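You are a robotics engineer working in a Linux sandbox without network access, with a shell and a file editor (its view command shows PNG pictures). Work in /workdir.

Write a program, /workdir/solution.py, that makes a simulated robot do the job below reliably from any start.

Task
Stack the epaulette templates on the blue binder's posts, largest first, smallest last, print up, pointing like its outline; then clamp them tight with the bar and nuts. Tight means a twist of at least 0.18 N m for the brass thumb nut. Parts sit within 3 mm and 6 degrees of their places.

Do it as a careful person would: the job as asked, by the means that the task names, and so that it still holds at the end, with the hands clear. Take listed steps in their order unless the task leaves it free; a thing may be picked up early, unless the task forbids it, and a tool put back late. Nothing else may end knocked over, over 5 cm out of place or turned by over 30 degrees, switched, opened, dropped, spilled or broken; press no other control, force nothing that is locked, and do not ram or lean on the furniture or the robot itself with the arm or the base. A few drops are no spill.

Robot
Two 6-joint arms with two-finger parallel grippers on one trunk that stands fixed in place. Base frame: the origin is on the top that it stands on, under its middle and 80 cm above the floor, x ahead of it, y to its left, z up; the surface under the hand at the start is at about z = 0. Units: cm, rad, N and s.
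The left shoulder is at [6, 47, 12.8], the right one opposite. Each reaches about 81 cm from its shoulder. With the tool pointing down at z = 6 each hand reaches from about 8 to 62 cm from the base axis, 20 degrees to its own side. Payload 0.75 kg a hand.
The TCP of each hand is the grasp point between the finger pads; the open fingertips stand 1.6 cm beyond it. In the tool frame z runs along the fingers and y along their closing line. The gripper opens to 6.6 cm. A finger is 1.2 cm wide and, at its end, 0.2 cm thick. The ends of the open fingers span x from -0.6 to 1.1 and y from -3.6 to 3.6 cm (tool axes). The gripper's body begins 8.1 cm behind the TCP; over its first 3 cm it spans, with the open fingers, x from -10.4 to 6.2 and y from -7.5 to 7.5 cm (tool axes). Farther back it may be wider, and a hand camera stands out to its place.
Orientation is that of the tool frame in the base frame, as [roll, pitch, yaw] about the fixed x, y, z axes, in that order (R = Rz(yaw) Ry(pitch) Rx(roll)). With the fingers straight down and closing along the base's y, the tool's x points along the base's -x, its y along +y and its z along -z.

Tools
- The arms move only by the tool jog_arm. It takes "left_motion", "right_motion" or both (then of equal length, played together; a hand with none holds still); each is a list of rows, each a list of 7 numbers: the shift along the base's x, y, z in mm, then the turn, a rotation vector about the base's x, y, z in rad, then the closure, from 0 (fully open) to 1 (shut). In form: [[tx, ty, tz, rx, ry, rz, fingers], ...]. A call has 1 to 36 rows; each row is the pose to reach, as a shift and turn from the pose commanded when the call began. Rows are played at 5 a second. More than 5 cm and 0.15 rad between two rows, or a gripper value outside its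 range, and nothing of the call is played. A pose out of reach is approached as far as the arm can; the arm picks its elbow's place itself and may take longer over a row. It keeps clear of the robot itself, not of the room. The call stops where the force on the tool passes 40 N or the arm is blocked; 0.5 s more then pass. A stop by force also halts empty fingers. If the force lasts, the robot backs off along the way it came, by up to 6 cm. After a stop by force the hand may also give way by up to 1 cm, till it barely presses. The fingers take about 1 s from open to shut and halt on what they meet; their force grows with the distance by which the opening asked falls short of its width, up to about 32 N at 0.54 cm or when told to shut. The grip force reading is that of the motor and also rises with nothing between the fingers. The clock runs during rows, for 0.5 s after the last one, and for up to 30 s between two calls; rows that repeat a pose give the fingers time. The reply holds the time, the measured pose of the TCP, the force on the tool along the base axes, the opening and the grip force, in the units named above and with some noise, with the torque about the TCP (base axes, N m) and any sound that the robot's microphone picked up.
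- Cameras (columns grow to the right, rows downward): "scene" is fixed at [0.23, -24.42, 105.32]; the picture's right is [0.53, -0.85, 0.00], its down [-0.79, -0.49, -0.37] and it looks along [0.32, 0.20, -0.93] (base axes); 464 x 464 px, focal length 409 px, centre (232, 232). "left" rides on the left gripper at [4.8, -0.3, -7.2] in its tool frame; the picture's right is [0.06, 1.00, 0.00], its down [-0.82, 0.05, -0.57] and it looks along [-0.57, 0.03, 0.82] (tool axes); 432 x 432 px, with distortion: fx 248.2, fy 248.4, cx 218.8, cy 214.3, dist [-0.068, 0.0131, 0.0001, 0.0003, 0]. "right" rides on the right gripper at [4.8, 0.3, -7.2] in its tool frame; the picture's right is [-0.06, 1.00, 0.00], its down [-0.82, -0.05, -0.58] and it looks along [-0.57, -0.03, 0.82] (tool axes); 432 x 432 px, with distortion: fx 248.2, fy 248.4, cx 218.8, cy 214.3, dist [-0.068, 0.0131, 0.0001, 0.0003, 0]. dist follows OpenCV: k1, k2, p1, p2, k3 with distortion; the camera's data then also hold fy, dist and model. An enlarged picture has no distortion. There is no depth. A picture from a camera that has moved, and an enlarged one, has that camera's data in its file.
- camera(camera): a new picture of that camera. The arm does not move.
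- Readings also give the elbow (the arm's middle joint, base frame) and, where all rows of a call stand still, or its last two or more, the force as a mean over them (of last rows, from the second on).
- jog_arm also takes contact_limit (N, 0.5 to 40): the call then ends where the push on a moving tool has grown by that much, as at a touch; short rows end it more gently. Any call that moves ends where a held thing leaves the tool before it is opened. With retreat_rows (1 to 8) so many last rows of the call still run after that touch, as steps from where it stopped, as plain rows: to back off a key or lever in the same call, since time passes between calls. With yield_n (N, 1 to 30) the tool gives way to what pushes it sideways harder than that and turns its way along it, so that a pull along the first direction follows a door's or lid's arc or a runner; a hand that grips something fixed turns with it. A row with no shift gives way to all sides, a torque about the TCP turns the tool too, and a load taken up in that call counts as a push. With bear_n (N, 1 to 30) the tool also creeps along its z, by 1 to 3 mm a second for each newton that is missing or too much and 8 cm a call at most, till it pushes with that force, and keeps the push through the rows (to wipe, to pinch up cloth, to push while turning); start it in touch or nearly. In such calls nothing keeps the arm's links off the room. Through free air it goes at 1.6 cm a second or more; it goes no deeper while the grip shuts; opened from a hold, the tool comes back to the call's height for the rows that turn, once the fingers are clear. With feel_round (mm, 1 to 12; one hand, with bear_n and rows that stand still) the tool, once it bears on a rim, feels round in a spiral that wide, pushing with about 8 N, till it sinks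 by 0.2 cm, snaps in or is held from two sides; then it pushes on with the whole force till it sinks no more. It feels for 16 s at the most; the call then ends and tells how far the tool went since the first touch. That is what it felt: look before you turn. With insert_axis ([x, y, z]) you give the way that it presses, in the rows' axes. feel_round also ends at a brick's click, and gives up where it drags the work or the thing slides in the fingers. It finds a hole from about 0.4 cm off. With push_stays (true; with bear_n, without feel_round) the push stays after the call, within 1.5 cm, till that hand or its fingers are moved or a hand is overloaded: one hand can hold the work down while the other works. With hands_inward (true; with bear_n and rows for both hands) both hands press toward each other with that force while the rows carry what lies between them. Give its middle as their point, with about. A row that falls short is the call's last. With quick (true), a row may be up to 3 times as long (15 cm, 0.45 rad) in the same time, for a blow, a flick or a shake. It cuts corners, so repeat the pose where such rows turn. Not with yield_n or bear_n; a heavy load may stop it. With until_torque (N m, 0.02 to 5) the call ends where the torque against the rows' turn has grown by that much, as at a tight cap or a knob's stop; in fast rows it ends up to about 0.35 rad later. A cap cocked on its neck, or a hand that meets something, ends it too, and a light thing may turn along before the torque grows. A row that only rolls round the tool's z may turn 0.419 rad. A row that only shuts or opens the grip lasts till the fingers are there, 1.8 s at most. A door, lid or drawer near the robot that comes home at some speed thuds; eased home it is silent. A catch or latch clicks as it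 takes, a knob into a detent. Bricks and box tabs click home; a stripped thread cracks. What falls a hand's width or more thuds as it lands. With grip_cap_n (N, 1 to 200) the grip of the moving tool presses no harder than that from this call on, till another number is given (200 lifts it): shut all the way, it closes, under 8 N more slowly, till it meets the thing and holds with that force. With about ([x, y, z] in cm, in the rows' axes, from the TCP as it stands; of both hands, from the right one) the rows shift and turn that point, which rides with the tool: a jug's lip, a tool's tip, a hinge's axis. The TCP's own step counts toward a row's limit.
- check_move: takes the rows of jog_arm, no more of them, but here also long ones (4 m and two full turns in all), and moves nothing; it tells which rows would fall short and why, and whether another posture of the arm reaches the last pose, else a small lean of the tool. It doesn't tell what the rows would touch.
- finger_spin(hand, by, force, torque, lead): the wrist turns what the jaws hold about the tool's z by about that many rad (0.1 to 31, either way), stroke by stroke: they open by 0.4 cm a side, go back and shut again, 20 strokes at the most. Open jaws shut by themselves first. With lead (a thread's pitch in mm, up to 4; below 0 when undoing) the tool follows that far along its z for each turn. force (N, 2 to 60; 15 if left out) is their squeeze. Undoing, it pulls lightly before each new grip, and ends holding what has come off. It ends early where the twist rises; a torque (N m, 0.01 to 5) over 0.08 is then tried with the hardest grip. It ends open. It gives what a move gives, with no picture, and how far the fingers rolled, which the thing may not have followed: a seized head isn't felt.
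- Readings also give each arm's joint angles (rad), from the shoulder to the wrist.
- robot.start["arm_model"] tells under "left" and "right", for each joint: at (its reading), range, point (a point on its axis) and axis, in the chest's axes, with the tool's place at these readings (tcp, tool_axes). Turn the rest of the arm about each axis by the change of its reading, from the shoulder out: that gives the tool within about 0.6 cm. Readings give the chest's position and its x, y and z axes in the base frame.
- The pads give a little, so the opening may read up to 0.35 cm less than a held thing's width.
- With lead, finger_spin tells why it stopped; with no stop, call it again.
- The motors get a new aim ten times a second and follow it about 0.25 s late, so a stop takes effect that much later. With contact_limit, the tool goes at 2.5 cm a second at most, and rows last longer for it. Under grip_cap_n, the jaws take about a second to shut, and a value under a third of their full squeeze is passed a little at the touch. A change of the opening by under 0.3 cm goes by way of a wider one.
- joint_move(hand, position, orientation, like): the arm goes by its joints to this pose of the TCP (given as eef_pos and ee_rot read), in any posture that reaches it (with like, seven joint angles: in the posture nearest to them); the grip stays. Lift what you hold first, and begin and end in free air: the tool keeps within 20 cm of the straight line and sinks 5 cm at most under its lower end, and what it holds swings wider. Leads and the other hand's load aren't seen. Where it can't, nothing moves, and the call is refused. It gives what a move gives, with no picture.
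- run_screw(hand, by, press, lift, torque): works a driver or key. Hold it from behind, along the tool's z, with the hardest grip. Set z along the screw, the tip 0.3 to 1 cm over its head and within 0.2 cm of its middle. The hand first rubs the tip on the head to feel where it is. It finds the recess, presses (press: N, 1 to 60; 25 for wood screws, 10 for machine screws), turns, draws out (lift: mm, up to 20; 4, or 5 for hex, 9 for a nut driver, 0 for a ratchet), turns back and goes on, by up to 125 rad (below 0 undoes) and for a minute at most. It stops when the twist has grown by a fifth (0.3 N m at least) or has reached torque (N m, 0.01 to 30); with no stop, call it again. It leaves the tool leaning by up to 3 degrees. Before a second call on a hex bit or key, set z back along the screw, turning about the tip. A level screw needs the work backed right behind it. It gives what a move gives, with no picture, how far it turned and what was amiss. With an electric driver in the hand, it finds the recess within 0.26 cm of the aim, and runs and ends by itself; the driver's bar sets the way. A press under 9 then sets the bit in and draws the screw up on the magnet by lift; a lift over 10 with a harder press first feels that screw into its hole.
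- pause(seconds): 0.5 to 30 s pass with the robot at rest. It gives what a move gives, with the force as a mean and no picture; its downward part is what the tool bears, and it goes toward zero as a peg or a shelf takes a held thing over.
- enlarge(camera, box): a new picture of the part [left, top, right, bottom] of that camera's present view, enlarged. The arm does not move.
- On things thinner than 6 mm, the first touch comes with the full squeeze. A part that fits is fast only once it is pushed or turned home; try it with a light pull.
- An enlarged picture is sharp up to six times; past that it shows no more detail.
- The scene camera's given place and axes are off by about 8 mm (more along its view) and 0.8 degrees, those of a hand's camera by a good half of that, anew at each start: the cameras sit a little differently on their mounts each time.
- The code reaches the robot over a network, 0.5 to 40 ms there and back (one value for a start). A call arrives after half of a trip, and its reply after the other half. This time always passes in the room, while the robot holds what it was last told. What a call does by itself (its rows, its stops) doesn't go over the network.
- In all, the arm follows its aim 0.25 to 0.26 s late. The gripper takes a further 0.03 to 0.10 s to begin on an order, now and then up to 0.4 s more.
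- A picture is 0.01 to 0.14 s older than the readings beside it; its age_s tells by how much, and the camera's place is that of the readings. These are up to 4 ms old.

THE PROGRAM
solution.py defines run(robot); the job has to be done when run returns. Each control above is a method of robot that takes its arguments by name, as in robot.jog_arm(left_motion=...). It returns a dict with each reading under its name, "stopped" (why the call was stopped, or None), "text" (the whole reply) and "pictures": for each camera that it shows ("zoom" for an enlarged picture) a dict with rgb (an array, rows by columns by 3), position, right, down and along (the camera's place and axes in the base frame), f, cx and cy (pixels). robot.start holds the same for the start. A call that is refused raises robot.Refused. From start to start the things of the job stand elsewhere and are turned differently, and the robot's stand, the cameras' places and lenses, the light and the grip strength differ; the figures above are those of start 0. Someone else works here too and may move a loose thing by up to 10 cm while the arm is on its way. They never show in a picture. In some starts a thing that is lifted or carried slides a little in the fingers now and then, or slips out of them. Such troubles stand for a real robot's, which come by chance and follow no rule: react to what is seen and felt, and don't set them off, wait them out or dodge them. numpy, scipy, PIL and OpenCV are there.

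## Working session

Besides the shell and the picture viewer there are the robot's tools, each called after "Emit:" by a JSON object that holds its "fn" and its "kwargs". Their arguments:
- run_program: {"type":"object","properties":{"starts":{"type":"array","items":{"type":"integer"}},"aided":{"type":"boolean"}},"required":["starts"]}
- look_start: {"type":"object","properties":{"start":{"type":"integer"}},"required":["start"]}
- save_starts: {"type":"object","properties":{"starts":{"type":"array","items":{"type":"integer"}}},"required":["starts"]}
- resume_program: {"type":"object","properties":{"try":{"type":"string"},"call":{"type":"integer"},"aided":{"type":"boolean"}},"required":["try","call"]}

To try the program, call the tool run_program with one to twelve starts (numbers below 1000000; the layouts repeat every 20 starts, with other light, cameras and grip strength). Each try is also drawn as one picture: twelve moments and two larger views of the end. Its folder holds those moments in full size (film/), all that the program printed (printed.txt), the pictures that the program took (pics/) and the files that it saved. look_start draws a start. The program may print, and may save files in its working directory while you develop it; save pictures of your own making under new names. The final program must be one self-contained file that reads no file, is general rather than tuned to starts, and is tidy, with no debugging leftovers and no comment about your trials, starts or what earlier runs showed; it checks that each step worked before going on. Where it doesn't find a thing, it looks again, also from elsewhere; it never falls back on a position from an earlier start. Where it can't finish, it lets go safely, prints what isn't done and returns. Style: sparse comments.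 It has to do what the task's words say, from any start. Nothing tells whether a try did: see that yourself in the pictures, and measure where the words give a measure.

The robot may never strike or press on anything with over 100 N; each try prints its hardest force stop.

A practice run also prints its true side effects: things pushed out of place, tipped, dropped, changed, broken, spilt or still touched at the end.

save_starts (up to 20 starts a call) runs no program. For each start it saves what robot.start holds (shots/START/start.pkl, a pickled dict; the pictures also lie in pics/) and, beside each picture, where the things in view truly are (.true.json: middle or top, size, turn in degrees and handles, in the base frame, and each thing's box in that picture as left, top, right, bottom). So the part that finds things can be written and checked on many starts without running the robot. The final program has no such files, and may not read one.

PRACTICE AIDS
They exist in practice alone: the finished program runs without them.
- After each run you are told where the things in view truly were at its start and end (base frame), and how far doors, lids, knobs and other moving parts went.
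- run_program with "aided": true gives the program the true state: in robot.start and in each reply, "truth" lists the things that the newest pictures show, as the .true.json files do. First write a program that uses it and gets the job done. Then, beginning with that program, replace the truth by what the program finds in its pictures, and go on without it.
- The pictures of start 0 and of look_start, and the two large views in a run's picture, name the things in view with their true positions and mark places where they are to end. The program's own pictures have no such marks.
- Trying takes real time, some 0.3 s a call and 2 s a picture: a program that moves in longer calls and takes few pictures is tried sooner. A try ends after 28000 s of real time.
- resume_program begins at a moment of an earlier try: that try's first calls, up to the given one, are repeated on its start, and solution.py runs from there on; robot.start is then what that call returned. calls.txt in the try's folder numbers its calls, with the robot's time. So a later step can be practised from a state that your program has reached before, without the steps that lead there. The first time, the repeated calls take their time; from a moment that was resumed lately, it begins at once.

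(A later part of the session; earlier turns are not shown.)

```bash
cd /workdir && cat src/f_job.py
```

```text
# ---------------------------------------------------------------- the work place

class Spot:
    """Where a part was seen. Only a close look tells the templates' sizes apart for sure."""

    def __init__(self, shape, pose, sure=False):
        self.shape, self.pose, self.sure = shape, pose, sure


class Bench:
    """The arms, the cameras and what they have found."""

    def __init__(self, robot):
        self.arms = [Arm(robot, "left"), Arm(robot, "right")]
        self.scene = SceneCamera(robot)
        self.calibration, self.busy, self.taken_from = None, None, None
        self.spots, self.stacked, self.capped = [], [], []
        self.first_views, self.visits = {}, []

    @property
    def binder(self):
        return self.calibration.binder()

    @property
    def top(self):
        return PLATE_Z + sum(shape.thickness for shape in self.stacked)

    def on_posts(self, z):
        return self.binder.raised(z - PLATE_Z)

    def post(self, side):
        return self.on_posts(POST_Z)((side * HOLE_X, 0, 0))

    def stack_edges(self):
        heights = np.cumsum([shape.thickness for shape in self.stacked])
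        return self.binder([(*point[:2], z) for shape, z in zip(self.stacked, heights)
                            for point in (*shape.corners, *shape.points[::4])])

    def travel(self, arm, pose, rest=0):
        """Goes to the pose, over the posts where the way is long."""
        here = arm.tool
        if norm((pose.p - here.p)[:2]) > 3 or norm(pose.minus(here)[3:]) > 0.4:
            height = max(POST_Z + 4.0, min(pose.p[2], here.p[2]))
            for via in (here, pose):
                above = arm.above(via, height)
                if above.p[2] > via.p[2] + 0.8:
                    arm.go(above)
        arm.go(pose, rest=rest)

    def park(self, arm, wide=False):
        if wide:
            self.travel(arm, Pose((30, 52 * arm.sign, 25), DOWN))
        else:
            self.travel(arm, Pose((28, 44 * arm.sign, 19), pointing_down(np.pi / 2 * arm.sign)))
        if self.busy is arm:
            self.busy = None

    def take_turn(self, arm):
        if self.busy not in (None, arm):
            self.park(self.busy)
        self.busy = arm
        if arm.adrift:
            arm.anchor()

    def can_come_down(self, arm, pose):
        self.take_turn(arm)
        return arm.clears_body(pose)

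    def clear_view(self):
        for arm in self.arms:
            if arm.tool.p[1] * arm.sign < 50:
                self.park(arm, wide=True)

    def overlook(self, point, distance):
        """Brings an open hand to that distance from the point, with its camera above it."""
        arms = sorted(self.arms, key=lambda arm: norm(point - arm.pivots[1]) - 4 * (arm is self.busy))
        for lean, arm, spin in product((0.3, 0.15, 0.45, 0.6), arms, (0, 1, -1, 2, -2, 2.7, -2.7)):
            axes = arm.facing(point, spin, lean)
            pose = Pose(point - distance * axes[:, 2], axes)
            if arm.reaches(pose):
                self.take_turn(arm)
                arm.closure = 0.0
                self.travel(arm, pose, rest=3)
                return arm
        raise Trouble(f"no hand reaches over {np.round(point)}")

    def let_go(self):
        """Frees the busy hand and lifts it. What it still holds goes back where it was taken from."""
        arm = self.busy
        if arm is None:
            return
        if self.taken_from is not None:
            arm.grip(0, rest=3)
            if arm.width > 1:
                try:
                    self.travel(arm, self.taken_from.raised(1.5), rest=1)
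                    arm.go(self.taken_from.raised(0.3), step=0.5, rest=1)
                except Trouble:
                    pass
            self.taken_from = None
        if arm.closure == 1 and arm.width > 1:
            arm.grip(arm.width + 1.4)
        arm.move(arm.above(arm.tool, POST_Z + 4.5))

    def find_binder(self):
        for _ in range(3):
            self.clear_view()
            score, pose = self.scene.look().match(PLATE, (35, 0), np.array([27, 42]), [PLATE_Z],
                                                  np.radians(np.arange(0, 180, 4)), 4)[0]
            if score > 0.45:
                view = self.scene.enlarge(pose.p, 11)
                yaws = np.r_[around(pose.yaw, 0.09, 7), around(pose.yaw + np.pi, 0.09, 7)]
                score, pose = view.match(OUTLINE, pose.p, 1.5, [PLATE_Z], yaws)[0]
                print("binder", score, pose.p, np.degrees(pose.yaw))  #DBG
                if score > 0.3:
                    return pose
        raise Trouble("the binder was not found")

    def sight_binder(self, arm, reach=0.0, moved=False):
        """Looks at the binder's outline and refines the calibration with it."""
        view, guess = arm.look(), self.binder
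        plate = copy(view)
        if self.stacked:
            plate.clear = view.clear.copy()
            plate.hide(self.stack_edges())
        fit = plate.fit(OUTLINE, guess)
        if reach > 0 or not fit.good(0.6):
            heights = around(PLATE_Z, 3.6, 13) if reach > 3 else around(PLATE_Z, 1.2, 5)
            guess = view.match(OUTLINE, guess.p, reach or 3, heights, around(guess.yaw, 0.2, 15))[0][1]
            fit = plate.fit(OUTLINE, plate.fit(OUTLINE, guess, (0.8, 0.08), (12, 9, 6)).pose)
        print(f"  binder {arm.side} {fit.support:.2f} {fit.seen:.2f}", mm(fit.pose.minus(self.binder)))  #DBG
        miss = fit.pose.minus(self.binder)
        found = fit.good(0.6) and (reach > 0 or (abs(miss[2]) < 0.5 and norm(miss[3:5]) < 0.06))
        if found:
            if moved or (self.stacked and norm(miss[:2]) > 0.3):
                self.calibration.loosen()
            self.calibration.add_binder(arm, view, fit)
        return view, found

    def sight_fingers(self, arm):
        """Refines the camera's place on the hand, which is least sure along its view."""
        view = arm.look()
        view.clear[3:-3, 3:-3] = 1
        guesses = [Pose(arm.tool.p + d * view.pose.R[:, 2], arm.tool.R) for d in (0, -1, 1, -2, 2, -3, 3)]
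        fit = view.best_fit(Fingers(arm.width), guesses, (0.5, 0.004), (24, 16, 10, 6, 4, 2.5, 2))
        print(f"  fingers {fit.support:.2f}", mm(fit.pose.minus(arm.tool)))  #DBG
        if fit.good(0.6):
            self.calibration.add_fingers(arm, view, fit)
        return fit.good(0.6)

    def calibrate(self, arm):
        """Looks at the binder from several sides, and from close by once it has been found."""
        self.take_turn(arm)
        arm.closure, sightings, finger_sightings = 0.0, 0, 0
        for height, spin, lean in 2 * [(15, 0, 0.45), (12, -1.3, 0.3), (11.5, -0.6, 0.0), (10.5, 0, 0.3)]:
            for lean in np.arange(lean, 0.81, 0.05):
                axes = pointing_down(arm.sign * np.pi / 2, lean) @ turn(-arm.sign * spin * UP)
                pose = Pose((*self.binder.p[:2], height if sightings else 15), axes)
                if arm.reaches(pose):
                    break
            self.travel(arm, pose, rest=4)
            if finger_sightings < 2:
                finger_sightings += self.sight_fingers(arm)
            sightings += self.sight_binder(arm, 1.5 if sightings else 6.0)[1]
            if sightings == 4:
                break
        if sightings < 2:
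            raise Trouble(f"the {arm.side} hand's camera does not find the binder")
        print("  errors", np.degrees(arm.error[:6]).round(1), arm.error[16:19].round(2), self.binder.p.round(2), np.degrees(self.binder.yaw).round(1))  #DBG

    def prepare(self):
        for arm in self.arms:
            arm.anchor()
        first = self.find_binder()
        self.calibration = Calibration(self.arms, first)
        for arm in self.arms:
            self.calibrate(arm)
        self.scene.shift = self.binder.p - first.p

    def note(self, shape, pose, sure=False):
        """Keeps a sighting, unless a surer one stands for the same thing."""
        same = [spot for spot in self.spots if norm((spot.pose.p - pose.p)[:2]) < 2.0]
        if sure or not any(spot.sure for spot in same):
            print("  noted", shape.name, pose.p, f"{np.degrees(pose.yaw):.0f} {np.degrees(pose.tilt):.0f}", sure) if not same or sure else 0  #DBG
            self.spots = [spot for spot in self.spots if spot not in same] + [Spot(shape, pose, sure)]

    def note_all(self, view, shape, centre, reach, close=False):
        """Notes the parts of the shape's kind that the view shows, but for those on the binder."""
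        if shape is NUT:
            found, done = spot_nuts(view, centre, reach), [self.post(side) for side in self.capped]
        else:
            found = spot_flat_parts(view, centre, reach, *[(1.3, 2.1), (0.5, 0.08)] * close)
            done = [self.binder.p] * bool(self.stacked)
        for other, fit in found:
            if all(norm((fit.pose.p - place)[:2]) > 3 for place in done):
                self.note(other, fit.pose, close and fit.good(0.85))

    def survey(self, shape):
        """Searches the table with the scene camera. A fallen nut may show only as a change in the picture."""
        self.clear_view()
        changes = []
        for centre in TABLE_TILES:
            view = self.scene.enlarge(centre, TILE_REACH + 6)
            if view is not None:
                self.note_all(view, shape, centre, TILE_REACH)
                if shape is NUT:
                    before = self.first_views.setdefault(centre, view)
                    changes += changed_spots(view, before, centre, TILE_REACH, np.mean(NUT_HEIGHTS))
        for point in changes:
            known = [spot.pose.p for spot in self.spots] + [self.post(side) for side in self.capped]
            if all(norm(self.scene.whole.slid_to(point, place[2]) - place) > 2.5 for place in known):
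                self.note(NUT, Pose(point))

    def scan(self, shape, centre):
        """Searches a part of the table with a hand's camera."""
        try:
            arm = self.overlook(np.r_[centre, BOARD_Z], 15)
        except Trouble:
            return
        self.note_all(arm.look(), shape, centre, 13, True)

    def likeliest(self, shape):
        def doubt(spot):
            if spot.shape is shape:
                visits = [p for sought, p in self.visits if sought is shape and norm((p - spot.pose.p)[:2]) < 2]
                return 0.3 * len(visits) - spot.sure
            if spot.sure or shape not in TEMPLATES or spot.shape not in TEMPLATES:
                return np.inf
            return abs(TEMPLATES.index(spot.shape) - TEMPLATES.index(shape) + 0.2)

        return min((spot for spot in self.spots if doubt(spot) < 2.5), key=doubt, default=None)

    def candidates(self, shape):
        """The spots where the part may lie. When they run out, the table is searched again."""
        scans = [partial(self.scan, centre=centre) for centre in CLOSE_TILES]
        for search in [None, self.survey] + scans + [self.survey]:
            if search:
                search(shape)
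            for _ in range(8):
                spot = self.likeliest(shape)
                if spot is None:
                    break
                self.spots.remove(spot)
                self.visits.append((shape, spot.pose.p))
                yield spot
        raise Lost(f"the {shape.name} was not found")

    def grasp(self, arm, shape, pose, up=UP):
        """Sets the open fingers down round a part and shuts them."""
        arm.settle(Pose(pose.p + 0.4 * up, pose.R), 0.3, 2)
        arm.settle(pose, 0.12, 3)
        print("  at grasp", mm(arm.tool.minus(pose)), arm.force)  #DBG
        self.taken_from = arm.tool
        arm.grip(0, grip_cap_n=200)
        print("  width", arm.width, shape.width, arm.reply[arm.side + "_finger_force"])  #DBG
        if abs(arm.width - shape.width) > 0.6:
            raise Trouble(f"the fingers missed the {shape.name}")

    def release(self, arm):
        arm.grip(arm.width + 1.5)
        self.taken_from = None

    def lay_down(self, arm, pose):
        """Carries what the hand holds to the pose and leaves it there."""
        arm.go(arm.above(arm.tool, POST_Z + 4.0), step=2.0)
        self.travel(arm, pose.raised(1.0), rest=2)
        arm.settle(pose, 0.15, 3)
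        print("  laid", mm(arm.tool.minus(pose)), arm.force)  #DBG
        self.release(arm)
        arm.go(arm.tool.raised(3), step=1.5)

    def lower_past(self, arm, touching, point, lever, gaps):
        """Lowers the hand past the pose where what it holds could come to rest on the posts."""
        options = dict(point=point, weights=(1, 1, 1, 3, 3, lever))
        arm.settle(touching.raised(0.4), 0.1, 3, **options)
        for gap in gaps:
            arm.step(touching.raised(gap), pressing=gap < 0, **options)
            print(f"  gap {gap}", mm((arm.tool @ Pose(point)).minus(touching.raised(gap) @ Pose(point))), arm.force)  #DBG
```

```bash
cd /workdir && cat src/g_flats.py; cat /tmp/ev.py /tmp/nc.py; cat dev/tumble.py dev/nutsonly.py dev/build.sh
```

```text
# ---------------------------------------------------------------- templates and bar

def lowest(shape, place):
    return place(shape.underside)[:, 2].min()


def is_fallen(shape, place):
    """Whether the part lies askew, or not on pads."""
    return place.tilt > 0.02 or abs(lowest(shape, place) - PAD_Z) > 0.5


def finger_gap(shape, place):
    return 0.45 if is_fallen(shape, place) else 0.75


def squeezed(shape, place):
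    """The pose in which a part is taken: less rolled about its low edge, which lets both fingers reach its sides."""
    roll = Rotation.from_matrix(place.R).as_euler("xyz")[0]
    edge = np.array([0, -np.sign(roll) * shape.width / 2, -shape.thickness])
    return place @ Pose(edge, turn((np.clip(0.75 * roll, -0.45, 0.45) - roll, 0, 0))) @ Pose(-edge)


def flat_grasp(shape, place, x, flip, lean):
    """Tool pose in the part's frame: tips across its width, past its lower face where there is room.

    A template creeps out of the grip when a corner of the fingertips bears on its edge.
    """
    axes, slant = pointing_down(flip * np.pi, lean), TIP_HALF * abs(np.sin(lean))
    out = shape.width / 2 + finger_gap(shape, place) + TIP_THICKNESS
    ground = lowest(shape, place) if is_fallen(shape, place) else BOARD_Z
    room = place([(x, y, -shape.thickness) for y in (-out, out)])[:, 2].min() - ground
    past = min(-0.15 if shape is BAR else np.clip(2 * slant - 0.02, 0.25, 0.54), max(room - 0.1, min(room, 0)))
    return Pose((x, 0, slant - shape.thickness - past) - axes @ (TIP_X, 0, TIP_Z), axes)


class Stacker:
    """Puts the templates and the bar on the posts."""

    def __init__(self, bench):
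        self.bench, self.labels, self.homes = bench, {}, {}
        self.way, self.failures, self.fallen_tries = None, Counter(), Counter()

    def plan(self, shape, place, goal=None, offsets=(0,)):
        """The arm and grasp, as upright as may be, that reach both the part and its goal, by default the posts."""
        bench, place = self.bench, squeezed(shape, place)
        arms = sorted(bench.arms, key=lambda arm: norm(place.p - arm.pivots[1]))
        leans = (0.0,) * bool(goal) + (0.15, 0.25, 0.35, 0.45, 0.55, 0.65)
        goal = goal or bench.binder
        ends = place, place.raised(7), goal, goal.raised(POST_Z + 2.5 - goal.p[2])
        for outward, x, arm, lean in product((False, True), offsets, arms, leans):
            flip = (arm.sign * np.sin(goal.yaw) < 0) != outward
            grasp = flat_grasp(shape, place, x - 0.4 * (shape is not BAR), flip, lean)
            self.way = shape, arm, outward, lean, x, len(offsets)
            if (self.failures[self.way] < 2 and arm.reaches(*[end @ grasp for end in ends])
                    and bench.can_come_down(arm, place @ grasp)):
                print("  plan", arm.side, outward, lean, x) if outward or lean != 0.15 else 0  #DBG
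                return arm, grasp
        raise OutOfReach(f"the {shape.name} is out of reach")

    def aligned(self, shape, pose):
        """The pose with noise in its tilt dropped, and the bar's ends named as at the binder."""
        if shape is BAR and np.cos(pose.yaw - self.bench.binder.yaw) < 0:
            pose = pose @ level(0, 0, 0, np.pi)
        return level(*pose.p, pose.yaw) if pose.tilt < 0.04 else pose

    def sight(self, view, shape, guess, reach):
        """The shape and pose of what lies near the guess; the shape is None where nothing does."""
        slack = (0.4, 0.04)
        if guess.p[2] > self.bench.top and norm((guess.p - self.bench.binder.p)[:2]) < 4:
            found, fit = shape, view.best_fit(shape.mark, [guess], slack)
        else:
            rises = np.array([0, -0.8, 0.6] if reach > 2 else [0])
            pose = match_near(view, shape, guess, reach, rises, around(0, 0.12, 9))[1]
            found, fit = identify(view, [BAR] if shape is BAR else TEMPLATES, pose, guess.p[2] + rises, slack)
            if not fit.good(0.9):
                askew = fit_askew(view, shape, pose)
                print(f"  level {found.name} {fit.support:.2f} askew {askew.support:.2f}")  #DBG
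                if askew.good(max(fit.support + 0.08, 0.75)):
                    found, fit = shape, askew
        print(f"  sight {found.name} {fit.support:.2f} {fit.seen:.2f}", fit.pose.p.round(2), np.degrees([fit.pose.yaw, fit.pose.tilt]).round(1))  #DBG
        return found if fit.good() else None, self.aligned(found, fit.pose)

    def locate(self, shape):
        """Finds the part with a hand's camera."""
        bench = self.bench
        for spot in bench.candidates(shape):
            guess = spot.pose if spot.sure else level(*spot.pose.p[:2], PAD_Z + shape.thickness, spot.pose.yaw)
            guess = self.aligned(spot.shape, guess)
            try:
                arm, grasp = self.plan(shape, guess)
                arm.closure = 0.0
                bench.travel(arm, guess.raised(7) @ grasp, rest=3)
            except OutOfReach:
                arm = bench.overlook(guess.p, 9)
            view = arm.look()
            found, place = self.sight(view, shape, guess, 2.5)
            if found is shape:
                return place
            if found:
                bench.note(found, place, True)
            else:
                bench.note_all(view, shape, guess.p, 12, True)

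    def find_label(self, view, shape, pose, margin=0.3):
        return self.labels[shape].find(view, pose, np.array(margin)) if shape in self.labels else (0.0, pose)

    def take(self, shape, place, arm, grasp):
        """Grasps the part after a look from close by. Gives its pose in the hand."""
        bench = self.bench
        bench.take_turn(arm)
        arm.aim_width(shape.width + 2 * finger_gap(shape, place))
        bench.travel(arm, squeezed(shape, place) @ Pose(1.5 * UP) @ grasp, rest=3)
        view = arm.look()
        found, place = self.sight(view, shape, place, 1.0)
        if found is not shape:
            raise Trouble(f"the {shape.name} is not where it was")
        if shape is not BAR:
            label = self.labels.setdefault(shape, Label(view, place))
            if label.ink.std() < 0.04 or label.find(view, place, 0.3)[0] < 0.6:
                raise Trouble(f"the {shape.name} does not show its print")
        place = squeezed(shape, place)
        bench.grasp(arm, shape, place @ grasp, place.R[:, 2])
        return arm.tool.inv() @ place

    def put_back(self, shape, place):
        """Lays a strayed part on its pads again, where the fingers can take it well."""
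        bench, home = self.bench, self.homes[shape]
        arm, grasp = self.plan(shape, place, home, np.roll((0, 2, -2), -self.fallen_tries[shape]))
        self.fallen_tries[shape] += 1
        bench.lay_down(arm, home.raised(0.25) @ self.take(shape, place, arm, grasp).inv())
        bench.note(shape, home, True)
        self.fallen_tries[shape] = 0

    def pick(self, shape):
        place = self.locate(shape)
        if not is_fallen(shape, place):
            self.homes.setdefault(shape, place)
        stray = place.minus(self.homes.get(shape, place))
        if norm(stray[:3]) > 0.7 or norm(stray[3:]) > 0.1:
            with suppress(OutOfReach):
                self.put_back(shape, place)
                place = self.locate(shape)
        arm, grasp = self.plan(shape, place)
        return arm, self.take(shape, place, arm, grasp)

    def sight_held(self, arm, shape, hold):
        """The part's pose in the hand."""
        view, pose = arm.look(), arm.tool @ hold
        likeness, slid = self.find_label(view, shape, pose, (4.0, 0.3))
        known = likeness > 0.8
        if known and norm(slid.p - pose.p) > 0.15:
            pose = slid
        fit = fit_held(view, shape, pose, not known)
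        print(f"  held {fit.support:.2f} {fit.seen:.2f}", mm(((arm.tool @ hold).inv() @ fit.pose).minus(Pose())), f"label {likeness:.2f}")  #DBG
        if fit.good(0.5 if known else 0.6, 0.4):
            pose = fit.pose
        elif not known:
            raise Trouble(f"the {shape.name} is not seen in the hand")
        return arm.tool.inv() @ pose

    def tool_for(self, shape, hold, z):
        """The tool pose that centres the held part on the posts, with its lower face at height z."""
        return self.bench.on_posts(z + shape.thickness) @ hold.inv()

    def has_passed(self, arm, shape, hold, z):
        """Whether both holes are round the posts, with their lower rims below height z."""
        rims = self.bench.on_posts(z).inv()((arm.tool @ hold)([(x, 0, -shape.thickness) for x in (-HOLE_X, HOLE_X)]))
        print("  holes", rims.ravel())  #DBG
        return rims[:, 2].max() < 0 and np.abs(rims[:, :2] - [(-HOLE_X, 0), (HOLE_X, 0)]).max() < 0.5

    def pass_tips(self, arm, shape, hold):
        """Brings the holes over the posts' tips."""
        above = self.tool_for(shape, hold, POST_Z + 2.0)
        arm.go(arm.above(arm.tool, above.p[2]), step=2.0)
        arm.go(above)
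        for shift in SEEKING:
            arm.go(self.tool_for(shape, hold, POST_Z + 1.2), step=1.0, rest=3)
            hold = self.sight_held(arm, shape, hold)
            touching = self.tool_for(shape, hold, POST_Z).nudged(np.r_[shift, 0, 0, 0, 0])
            self.bench.lower_past(arm, touching, hold.p, HOLE_X, (0.0, -0.5, -1.0))
            hold = self.sight_held(arm, shape, hold)
            if self.has_passed(arm, shape, hold, POST_Z - 0.45):
                return hold
            arm.go(arm.tool.raised(1.5), step=0.8)
        raise Trouble(f"the {shape.name} does not go over the posts")

    def pass_shoulders(self, arm, shape, hold):
        """Works the holes onto the posts' shafts, which they fit closely."""
        for angles in np.radians([(90, 0), (45, 135), (0, 90), (135, 45)]):
            touching = self.tool_for(shape, hold, SHOULDER_Z)
            touching = touching.nudged(OFFSET())  #DBG
            self.bench.lower_past(arm, touching, hold.p, HOLE_X, (0.0, -0.45))
            for angle in angles:
                if not self.has_passed(arm, shape, hold, SHOULDER_Z - 0.25):
                    arm.wiggle(touching.raised(-0.45), self.bench.binder.R @ turn(angle * UP) @ (0.45, 0, 0))
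                    print("  wiggle", mm(arm.tool.minus(touching)), arm.force)  #DBG
            hold = self.sight_held(arm, shape, hold)
            if self.has_passed(arm, shape, hold, SHOULDER_Z - 0.15):
                return hold
        raise Trouble(f"the {shape.name} does not go down the posts")

    def set_down(self, arm, shape, hold):
        """Lets go just above the stack."""
        start = arm.tool
        ends = np.r_[hold([(x, 0, -shape.thickness) for x in (-HOLE_X, HOLE_X)]), TIP_CORNERS]
        depth = start(ends)[:, 2].min() - self.bench.top - 0.4
        for dz in np.linspace(0, depth, int(depth / 1.5) + 2)[1:] if depth > 0.1 else ():
            arm.go(start.raised(-dz), step=0.6, rest=1)
            print(f"  down {dz:.1f}", mm(arm.tool.minus(start.raised(-dz))), arm.force)  #DBG
        self.bench.release(arm)
        arm.go(arm.above(start, POST_Z + 4.0), step=1.5, rest=3)

    def is_seated(self, view, shape):
        """Whether the part lies on top of the stack, as told by its border or else by its label."""
        bench = self.bench

        def evidence(shape, z):
            pose = bench.on_posts(z)
            fit = view.fit(shape.mark, pose, (0.1, 0.1, 0.04, 0.004, 0.004, 0.02), (3, 2.5, 2))
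            return fit.support * (fit.seen > 0.4), self.find_label(view, shape, pose)[0]

        border, label = evidence(shape, bench.top + shape.thickness)
        old_border, old_label = evidence(bench.stacked[-1], bench.top) if bench.stacked else (0.0, 0.0)
        hanging = evidence(shape, SHOULDER_Z + shape.thickness)[1]
        print(f"  placed {border:.2f} {label:.2f} beneath {old_border:.2f} {old_label:.2f} hanging {hanging:.2f}")  #DBG
        if shape is not BAR and label < max(0.7, old_label):
            return False
        return border > max(0.6, old_border + 0.1) or label > max(0.85, hanging + 0.03)

    def find_hanging(self, view, shape):
        """The part's pose where it is caught on the posts, or None."""
        bench = self.bench
        heights = np.arange(POST_Z, bench.top + 0.7, -0.5) + shape.thickness
        guesses = [bench.on_posts(z + shape.thickness) for z in (SHOULDER_Z, POST_Z)]
        guesses += [pose for _, pose in view.match(shape, bench.binder.p, 4, heights, ALL_ROUND, 6, 3)]
        fit = view.best_fit(shape.mark, guesses, (0.5, 0.1))
        known = fit.good(0.75) if shape is BAR else fit.good(0.55) and self.find_label(view, shape, fit.pose)[0] > 0.75
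        return fit.pose if known and fit.pose.p[2] > bench.top + shape.thickness + 0.3 else None

    def stack(self, shape):
        bench = self.bench
        for _ in range(8):
            try:
                arm, hold = self.pick(shape)
                self.set_down(arm, shape, self.pass_shoulders(arm, shape, self.pass_tips(arm, shape, hold)))
                if self.is_seated(bench.sight_binder(arm)[0], shape):
                    break
            except Lost:
                raise
            except Trouble as trouble:
                print("TROUBLE", trouble)  #DBG
                self.failures[self.way] += 1
                bench.let_go()
            view, _ = bench.sight_binder(bench.overlook(bench.on_posts(POST_Z).p, 4.5))
            if self.is_seated(view, shape):
                break
            hanging = self.find_hanging(view, shape)
            if hanging:
                bench.note(shape, hanging, True)
            else:
                bench.survey(shape)
        else:
            raise Trouble(f"the {shape.name} is not on the posts")
        bench.stacked.append(shape)


exec(open('/tmp/nc.py').read())
VERBOSE='v' in sys.argv
if sys.argv[1]=='all': idx=[i for i,c in enumerate(cases) if c['kind']=='two'][int(sys.argv[2])::2]
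else: idx=[int(a) for a in sys.argv[1:] if a!='v']
for i in idx:
    c=cases[i]; V=views(i); eye=copy(V[0]); eye.pose=Pose(c['eye']); t=time.time(); f=fit_any_nut(V,c['point'],eye); T=np.array(c['true']['centre']) if c['true'] else c['point']
    print(i,c['run'][9:],c['true'] and c['true']['tilt'],f"old {c['sup']} new {f.support:.2f} {np.degrees(f.pose.tilt):.0f}",(f.pose(NUT_MIDDLE)-T).round(1),f'{time.time()-t:.0f}s',flush=True)
exec(open('/workdir/dev/lib.py').read())
cases=pickle.load(open('/workdir/dev/nutcases.pkl','rb'))
def mk(d):
    v=View.__new__(View); v.__dict__.update(d); v.pose=Pose(*d['pose']); v.tool=Pose(*d['tool']); v.rgb=d['rgb'].astype(np.float32); return v
def views(i): return [mk(d) for d in cases[i]['views']]
def crop(v,p,label='',pose=None,r=3.0,size=200):
    u=v.project(np.array(p,float)); s=v.focal[0]/norm(np.array(p)-v.pose.p)*r; k=size/2/s
    M=np.array([[k,0,size/2-u[0]*k],[0,k,size/2-u[1]*k]])
    im=cv2.warpAffine(v.rgb.clip(0,255).astype(np.uint8)[...,::-1].copy(),M,(size,size),flags=cv2.INTER_CUBIC)
    if pose is not None:
        for a,b in (v.project(pose(NutBody(v,pose).points))-u)*k+size/2: cv2.circle(im,(int(round(a)),int(round(b))),1,(0,0,255),-1)
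    cv2.putText(im,label,(3,12),0,.45,(0,255,0)); return im
def sheet(ims,cols,f):
    ims=ims+[0*ims[0]]*(-len(ims)%cols); cv2.imwrite(f,np.vstack([np.hstack(ims[i:i+cols]) for i in range(0,len(ims),cols)]))


# ---- development only: lets go of each nut a few times while it is turned sideways, to practise finding it again
_rng, _count, _side, _N = np.random.RandomState(0), Counter(), [0], 3
_place, _cap, _grasps = Clamper.place, Clamper.cap, Clamper.grasps
def _grasps2(self, view, nut):
    G = _grasps(self, view, nut)
    if _count[_side[0]] < _N and nut.tilt == 0:
        G.sort(key=lambda g: abs(righting_lean(g[1].inv()) - .55) > .01)
    return G
def _place2(self, arm, hold, side):
    if _count[side] >= _N: return _place(self, arm, hold, side)
    _count[side] += 1; b = self.bench
    _rng.seed(int(abs(arm.tool.p[0] * 1e6)) % 99991)
    for _ in range(200):
        x, y = _rng.uniform(-17, 17), _rng.uniform(-17, 15)
        if abs(x) < 9.5 and abs(y) < 5.5: continue
        p = b.on_posts(_rng.uniform(3.5, 7))((x, y, 0))
        tool = Pose(p, arm.facing(p, _rng.uniform(-2.7, 2.7), -.85))
        if p[0] > 16 and self.clears_binder(tool.raised(-1)) and arm.reaches(tool, tool.raised(8)) and arm.clears_body(tool): break
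    else: return _place(self, arm, hold, side)
    arm.go(arm.above(arm.tool, POST_Z + 4.0), step=2.0); b.travel(arm, tool)
    arm.grip(min(6.6, arm.width + 1))
    print("DROP at", tool.p)
    raise Trouble("dropped on purpose")
def _cap2(self, side):
    _side[0] = side
    for k in range(3):
        try: return _cap(self, side)
        except Lost: raise
        except Trouble as t: print("CAP AGAIN", t)
Clamper.place, Clamper.cap, Clamper.grasps = _place2, _cap2, _grasps2


# ---- development only: nuts alone
Stacker.stack = lambda self, shape: None
Clamper.screw = lambda *a: None
Bench.stack_edges = lambda self: self.binder(PLATE.points[::4])
#!/bin/bash
cd /workdir
if [ "$1" = final ]; then cat src/*.py | grep -v '#DBG' > solution.py; else cat src/*.py $2 dev/tail.py > solution.py; fi
python3 -c "import ast;ast.parse(open('solution.py').read())"; date
```

```bash
cd /workdir && export OMP_NUM_THREADS=1 && (python3 /tmp/ev.py all 0 > /tmp/ev0.txt 2>&1 & python3 /tmp/ev.py all 1 > /tmp/ev1.txt 2>&1; wait); cat /tmp/ev0.txt /tmp/ev1.txt | sort -n
```

```text
0 80 90 old 0.77 new 0.77 92 [-0.1  0.1 -0.2] 4s
2 80 90 old 0.0 new 0.75 92 [-0.   0.3 -0.9] 5s
3 80 90 old 0.84 new 0.80 90 [-0.2  0.1 -0.1] 5s
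5 80 None old 0.0 new 0.00 0 [ 0.   0.  -0.7] 4s
6 80 90 old 0.0 new 0.70 93 [-0.2  0.9 -0.8] 4s
7 80 None old 0.0 new 0.00 0 [ 0.   0.  -0.7] 4s
8 80 None old 0.0 new 0.00 0 [ 0.   0.  -0.7] 4s
9 80 90 old 0.0 new 0.65 92 [-0.2  1.  -1. ] 5s
10 80 None old 0.0 new 0.00 0 [ 0.   0.  -0.7] 4s
11 80 None old 0.0 new 0.00 0 [ 0.   0.  -0.7] 4s
12 81 0 old 0.69 new 0.91 4 [ 0.2  0.2 -0.2] 5s
16 81 90 old 0.79 new 0.74 89 [ 0.1  0.3 -0.1] 5s
18 81 90 old 0.54 new 0.65 91 [-0.1  0.8 -0.2] 5s
19 81 None old 0.0 new 0.00 0 [ 0.   0.  -0.7] 4s
20 81 None old 0.0 new 0.00 0 [ 0.   0.  -0.7] 4s
21 81 None old 0.56 new 0.00 0 [ 0.   0.  -0.7] 5s
22 81 None old 0.0 new 0.00 0 [ 0.   0.  -0.7] 4s
23 81 90 old 0.0 new 0.70 91 [ 0.1  0.4 -0. ] 5s
24 81 None old 0.58 new 0.00 0 [ 0.   0.  -0.7] 5s
25 81 None old 0.0 new 0.00 0 [ 0.   0.  -0.7] 4s
26 81 None old 0.0 new 0.00 0 [ 0.   0.  -0.7] 4s
27 81 90 old 0.0 new 0.72 92 [ 0.2  0.3 -1. ] 5s
28 81 None old 0.0 new 0.00 0 [ 0.   0.  -0.7] 5s
29 81 None old 0.0 new 0.00 0 [ 0.   0.  -0.7] 4s
30 84 90 old 0.78 new 0.76 89 [-0.2  0.1 -0.2] 6s
32 84 90 old 0.85 new 0.84 89 [-0.2  0.1 -0.2] 5s
34 84 None old 0.9 new 0.52 118 [-1.3 -3.   3.9] 6s
35 84 None old 0.0 new 0.00 0 [ 0.   0.  -0.7] 5s
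36 84 None old 0.89 new 0.57 62 [-1.4 -2.3  1.2] 5s
37 84 90 old 0.0 new 0.84 89 [-0.2  0.1 -0.3] 5s
38 84 None old 0.0 new 0.00 0 [ 0.   0.  -0.7] 4s
39 84 None old 0.0 new 0.00 0 [ 0.   0.  -0.7] 5s
40 84 None old 0.91 new 0.52 91 [ 1.4 -0.8  1.3] 5s
41 84 90 old 0.81 new 0.80 87 [-0.1  0.1 -0.3] 5s
43 84 90 old 0.75 new 0.72 90 [-0.   0.2 -0.9] 4s
47 85 90 old 0.82 new 0.78 92 [ 0.7  0.3 -0.2] 5s
49 85 90 old 0.82 new 0.80 88 [ 0.5  0.2 -0.1] 5s
51 85 90 old 0.77 new 0.78 89 [ 0.5  0.3 -0.1] 5s
53 85 None old 0.0 new 0.00 0 [ 0.   0.  -0.7] 4s
54 85 90 old 0.0 new 0.73 90 [ 0.6  0.1 -0. ] 5s
55 85 None old 0.0 new 0.00 0 [ 0.   0.  -0.7] 4s
56 85 90 old 0.8 new 0.79 90 [ 0.6  0.1 -0.1] 4s
58 85 90 old 0.63 new 0.79 90 [ 0.6  0.2 -0. ] 5s
60 85 90 old 0.0 new 0.85 90 [ 0.6  0.2 -0. ] 5s
61 85 None old 0.0 new 0.00 0 [ 0.   0.  -0.7] 4s
62 85 None old 0.0 new 0.00 0 [ 0.   0.  -0.7] 4s
63 85 None old 0.0 new 0.00 0 [ 0.   0.  -0.7] 4s
64 85 None old 0.0 new 0.00 0 [ 0.   0.  -0.7] 4s
65 85 90 old 0.0 new 0.84 90 [0.6 0.1 0. ] 5s
67 87 90 old 0.78 new 0.61 92 [0.3 0.3 0. ] 5s
69 87 None old 0.0 new 0.00 0 [ 0.   0.  -0.7] 4s
70 87 None old 0.0 new 0.00 0 [ 0.   0.  -0.7] 4s
71 87 90 old 0.56 new 0.62 89 [ 0.1  0.2 -0.1] 5s
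72 87 None old 0.0 new 0.00 0 [ 0.   0.  -0.7] 4s
73 87 None old 0.0 new 0.00 0 [ 0.   0.  -0.7] 4s
74 87 90 old 0.74 new 0.73 89 [-0.1  0.1 -0.1] 6s
76 87 90 old 0.71 new 0.70 89 [-0.2  0.2 -0.1] 5s
78 87 None old 0.0 new 0.00 0 [ 0.   0.  -0.7] 4s
79 87 None old 0.0 new 0.00 0 [ 0.   0.  -0.7] 4s
80 87 None old 0.0 new 0.00 0 [ 0.   0.  -0.7] 4s
81 87 None old 0.0 new 0.00 0 [ 0.   0.  -0.7] 4s
82 87 None old 0.0 new 0.00 0 [ 0.   0.  -0.7] 4s
83 89 90 old 0.84 new 0.76 92 [ 0.4  0.4 -0.3] 5s
85 89 90 old 0.0 new 0.66 92 [ 0.4  0.3 -0.1] 5s
86 89 90 old 0.74 new 0.78 91 [0.2 0.2 0.1] 5s
88 89 None old 0.0 new 0.00 0 [ 0.   0.  -0.7] 4s
89 89 None old 0.0 new 0.00 0 [ 0.   0.  -0.7] 4s
90 89 90 old 0.6 new 0.59 92 [ 0.3  0.3 -0.1] 5s
91 89 None old 0.0 new 0.00 0 [ 0.   0.  -0.7] 4s
92 89 None old 0.0 new 0.00 0 [ 0.   0.  -0.7] 4s
93 89 None old 0.59 new 0.00 0 [ 0.   0.  -0.7] 4s
94 89 90 old 0.85 new 0.85 90 [ 0.6  0.1 -0.2] 5s
96 89 90 old 0.78 new 0.79 91 [ 0.6  0.2 -0.1] 4s
98 89 90 old 0.77 new 0.77 90 [ 0.6  0.2 -0.1] 5s
100 89 90 old 0.0 new 0.82 91 [ 0.6  0.1 -0.1] 5s
101 89 None old 0.0 new 0.00 0 [ 0.   0.  -0.7] 4s
102 89 None old 0.0 new 0.00 0 [ 0.   0.  -0.7] 4s
103 89 90 old 0.8 new 0.80 90 [ 0.6  0.1 -0. ] 5s
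105 89 90 old 0.0 new 0.79 88 [ 0.3  0.4 -0.2] 5s
106 89 None old 0.0 new 0.00 0 [ 0.   0.  -0.7] 4s
107 89 None old 0.0 new 0.00 0 [ 0.   0.  -0.7] 4s
108 89 90 old 0.0 new 0.76 90 [ 0.3  0.4 -0.2] 4s
109 89 None old 0.0 new 0.00 0 [ 0.   0.  -0.7] 4s
110 89 None old 0.0 new 0.00 0 [ 0.   0.  -0.7] 4s
112 92 90 old 0.81 new 0.83 92 [ 0.   0.5 -0.1] 6s
114 92 90 old 0.85 new 0.86 89 [-0.2  0.4  0.1] 5s
116 92 90 old 0.87 new 0.86 88 [ 0.   0.2 -0.3] 5s
120 92 90 old 0.86 new 0.86 89 [-0.2  0.4 -0.2] 5s
123 94 90 old 0.66 new 0.71 87 [ 0.5 -0.1 -0. ] 5s
125 94 90 old 0.77 new 0.68 92 [ 0.3  0.  -0.2] 5s
127 94 90 old 0.77 new 0.74 91 [ 0.3  0.1 -0.1] 6s
129 94 90 old 0.85 new 0.73 91 [ 0.4  0.3 -0. ] 7s
131 94 None old 0.0 new 0.00 0 [ 0.   0.  -0.7] 5s
132 94 None old 0.0 new 0.00 0 [ 0.   0.  -0.7] 4s
133 94 None old 0.0 new 0.00 0 [ 0.   0.  -0.7] 5s
134 94 None old 0.0 new 0.00 0 [ 0.   0.  -0.7] 5s
135 94 None old 0.0 new 0.00 0 [ 0.   0.  -0.7] 4s
136 94 None old 0.0 new 0.00 0 [ 0.   0.  -0.7] 4s
137 94 90 old 0.81 new 0.84 88 [ 0.2  0.1 -0.2] 5s
139 94 None old 0.0 new 0.00 0 [ 0.   0.  -0.7] 5s
140 94 None old 0.0 new 0.00 0 [ 0.   0.  -0.7] 4s
141 94 None old 0.0 new 0.00 0 [ 0.   0.  -0.7] 5s
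142 94 None old 0.0 new 0.00 0 [ 0.   0.  -0.7] 5s
143 96 None old 0.0 new 0.00 0 [ 0.   0.  -0.7] 4s
144 96 90 old 0.53 new 0.75 89 [ 0.9  0.  -0.2] 4s
145 96 None old 0.0 new 0.00 0 [ 0.   0.  -0.7] 4s
146 96 None old 0.0 new 0.00 0 [ 0.   0.  -0.7] 4s
147 96 None old 0.0 new 0.00 0 [ 0.   0.  -0.7] 4s
148 96 90 old 0.68 new 0.70 91 [ 1.  -0.1 -0.1] 5s
150 96 None old 0.0 new 0.00 0 [ 0.   0.  -0.7] 4s
151 96 None old 0.0 new 0.00 0 [ 0.   0.  -0.7] 4s
152 96 None old 0.0 new 0.00 0 [ 0.   0.  -0.7] 5s
153 96 None old 0.0 new 0.00 0 [ 0.   0.  -0.7] 4s
154 96 None old 0.0 new 0.00 0 [ 0.   0.  -0.7] 5s
155 96 None old 0.7 new 0.00 0 [ 0.   0.  -0.7] 4s
157 96 None old 0.0 new 0.00 0 [ 0.   0.  -0.7] 4s
158 96 None old 0.0 new 0.00 0 [ 0.   0.  -0.7] 4s
159 96 None old 0.0 new 0.00 0 [ 0.   0.  -0.7] 4s
160 96 None old 0.0 new 0.60 79 [0.6 0.3 4.1] 5s
161 96 None old 0.0 new 0.00 0 [ 0.   0.  -0.7] 5s
162 98 44 old 0.9 new 0.89 43 [-0.2  0.1 -0. ] 5s
164 98 None old 0.0 new 0.53 89 [-0.  -0.1 -0.1] 4s
165 98 None old 0.0 new 0.00 0 [ 0.   0.  -0.7] 5s
166 98 None old 0.0 new 0.00 0 [ 0.   0.  -0.7] 5s
167 98 44 old 0.93 new 0.91 46 [-0.1 -0.3  0.1] 5s
169 98 None old 0.0 new 0.00 0 [ 0.   0.  -0.7] 5s
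170 98 90 old 0.78 new 0.83 88 [-0.2  0.  -0.2] 5s
174 98 None old 0.0 new 0.49 134 [-0.3  0.7 -0.7] 4s
175 98 None old 0.0 new 0.00 0 [ 0.   0.  -0.7] 5s
176 98 None old 0.0 new 0.00 0 [ 0.   0.  -0.7] 5s
177 98 None old 0.0 new 0.00 0 [ 0.   0.  -0.7] 4s
178 98 90 old 0.76 new 0.76 88 [-0.2  0.1 -0.2] 5s
180 98 90 old 0.72 new 0.75 93 [-0.2  0.2 -0.2] 4s
183 98 90 old 0.74 new 0.76 93 [-0.2  0.2 -0.2] 5s
185 98 None old 0.0 new 0.00 0 [ 0.   0.  -0.7] 4s
186 98 None old 0.0 new 0.00 0 [ 0.   0.  -0.7] 4s
187 98 None old 0.0 new 0.53 43 [-0.1  0.2 -1.2] 4s
188 98 None old 0.0 new 0.00 0 [ 0.   0.  -0.7] 5s
189 98 None old 0.0 new 0.00 0 [ 0.   0.  -0.7] 5s
190 98 None old 0.0 new 0.00 0 [ 0.   0.  -0.7] 4s
191 98 90 old 0.67 new 0.75 93 [-0.3  0.3 -0.8] 5s
193 98 90 old 0.75 new 0.76 88 [-0.   0.1 -0.2] 5s
195 98 90 old 0.0 new 0.68 91 [-0.1  0.1 -0.1] 5s
196 98 None old 0.0 new 0.00 0 [ 0.   0.  -0.7] 6s
197 98 None old 0.0 new 0.00 0 [ 0.   0.  -0.7] 4s
198 98 None old 0.0 new 0.51 45 [-0.   0.1 -1.1] 4s
199 98 None old 0.0 new 0.00 0 [ 0.   0.  -0.7] 5s
200 98 None old 0.0 new 0.00 0 [ 0.   0.  -0.7] 4s
201 98 90 old 0.67 new 0.71 90 [-0.1  0.  -0.2] 5s
203 98 90 old 0.61 new 0.63 90 [-0.  0.  0.] 5s
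205 98 None old 0.0 new 0.00 0 [ 0.   0.  -0.7] 4s
206 98 90 old 0.68 new 0.61 88 [-0.1  0.1 -0. ] 5s
210 98 None old 0.0 new 0.00 0 [ 0.   0.  -0.7] 4s
211 98 None old 0.58 new 0.00 0 [ 0.   0.  -0.7] 5s
212 98 None old 0.0 new 0.00 0 [ 0.   0.  -0.7] 5s
213 98 None old 0.0 new 0.50 88 [ 0.  -0.  -0.2] 6s
214 98 None old 0.0 new 0.00 0 [ 0.   0.  -0.7] 4s
215 98 90 old 0.65 new 0.66 90 [-0.  0.  0.] 5s
217 98 None old 0.0 new 0.00 0 [ 0.   0.  -0.7] 5s
218 98 None old 0.6 new 0.00 0 [ 0.   0.  -0.7] 4s
219 98 None old 0.0 new 0.00 0 [ 0.   0.  -0.7] 4s
220 98 None old 0.0 new 0.00 0 [ 0.   0.  -0.7] 4s
221 98 90 old 0.66 new 0.70 89 [-0.  0.  0.] 5s
225 98 None old 0.0 new 0.00 0 [ 0.   0.  -0.7] 5s
226 98 None old 0.0 new 0.00 0 [ 0.   0.  -0.7] 5s
227 98 None old 0.0 new 0.52 89 [-0.  -0.1 -0.1] 4s
228 98 None old 0.0 new 0.00 0 [ 0.   0.  -0.7] 4s
229 98 None old 0.0 new 0.00 0 [ 0.   0.  -0.7] 4s
230 98 90 old 0.73 new 0.71 90 [-0.1  0.  -0.1] 5s
232 98 None old 0.0 new 0.00 0 [ 0.   0.  -0.7] 5s
233 98 None old 0.0 new 0.00 0 [ 0.   0.  -0.7] 5s
234 98 None old 0.0 new 0.51 89 [ 0.2 -0.3 -0.2] 4s
235 98 None old 0.55 new 0.00 0 [ 0.   0.  -0.7] 4s
236 98 None old 0.0 new 0.00 0 [ 0.   0.  -0.7] 4s
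237 98 None old 0.0 new 0.00 0 [ 0.   0.  -0.7] 4s
238 98 90 old 0.74 new 0.58 88 [-0.1 -0.   0. ] 5s
240 98 None old 0.0 new 0.64 80 [-1.  -0.2  1.5] 5s
241 98 None old 0.0 new 0.00 0 [ 0.   0.  -0.7] 4s
242 98 None old 0.0 new 0.54 41 [-0.   0.2 -1.2] 4s
243 98 None old 0.0 new 0.00 0 [ 0.   0.  -0.7] 4s
244 98 None old 0.0 new 0.00 0 [ 0.   0.  -0.7] 4s
245 98 None old 0.0 new 0.00 0 [ 0.   0.  -0.7] 4s
246 98 90 old 0.66 new 0.62 88 [-0.1  0.   0. ] 5s
248 98 None old 0.0 new 0.59 41 [-0.1  0.2 -1.2] 4s
249 98 None old 0.0 new 0.00 0 [ 0.   0.  -0.7] 4s
250 98 None old 0.0 new 0.00 0 [ 0.   0.  -0.7] 5s
251 98 None old 0.0 new 0.00 0 [ 0.   0.  -0.7] 5s
252 98 None old 0.0 new 0.00 0 [ 0.   0.  -0.7] 5s
253 98 None old 0.0 new 0.00 0 [ 0.   0.  -0.7] 4s
256 99 90 old 0.84 new 0.81 91 [-0.2  0.3 -0.3] 5s
260 99 90 old 0.81 new 0.80 90 [-0.2  0.3 -0.2] 5s
262 99 None old 0.0 new 0.00 0 [ 0.   0.  -0.7] 4s
263 99 90 old 0.55 new 0.80 88 [-0.3  0.3 -0.1] 5s
264 99 None old 0.0 new 0.53 108 [-2.2  1.3  1.9] 4s
265 99 None old 0.0 new 0.00 0 [ 0.   0.  -0.7] 5s
266 99 90 old 0.0 new 0.77 89 [-0.2  0.3 -0.2] 5s
267 99 None old 0.0 new 0.53 111 [-2.1  1.3  1.8] 4s
268 99 None old 0.0 new 0.00 0 [ 0.   0.  -0.7] 4s
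```

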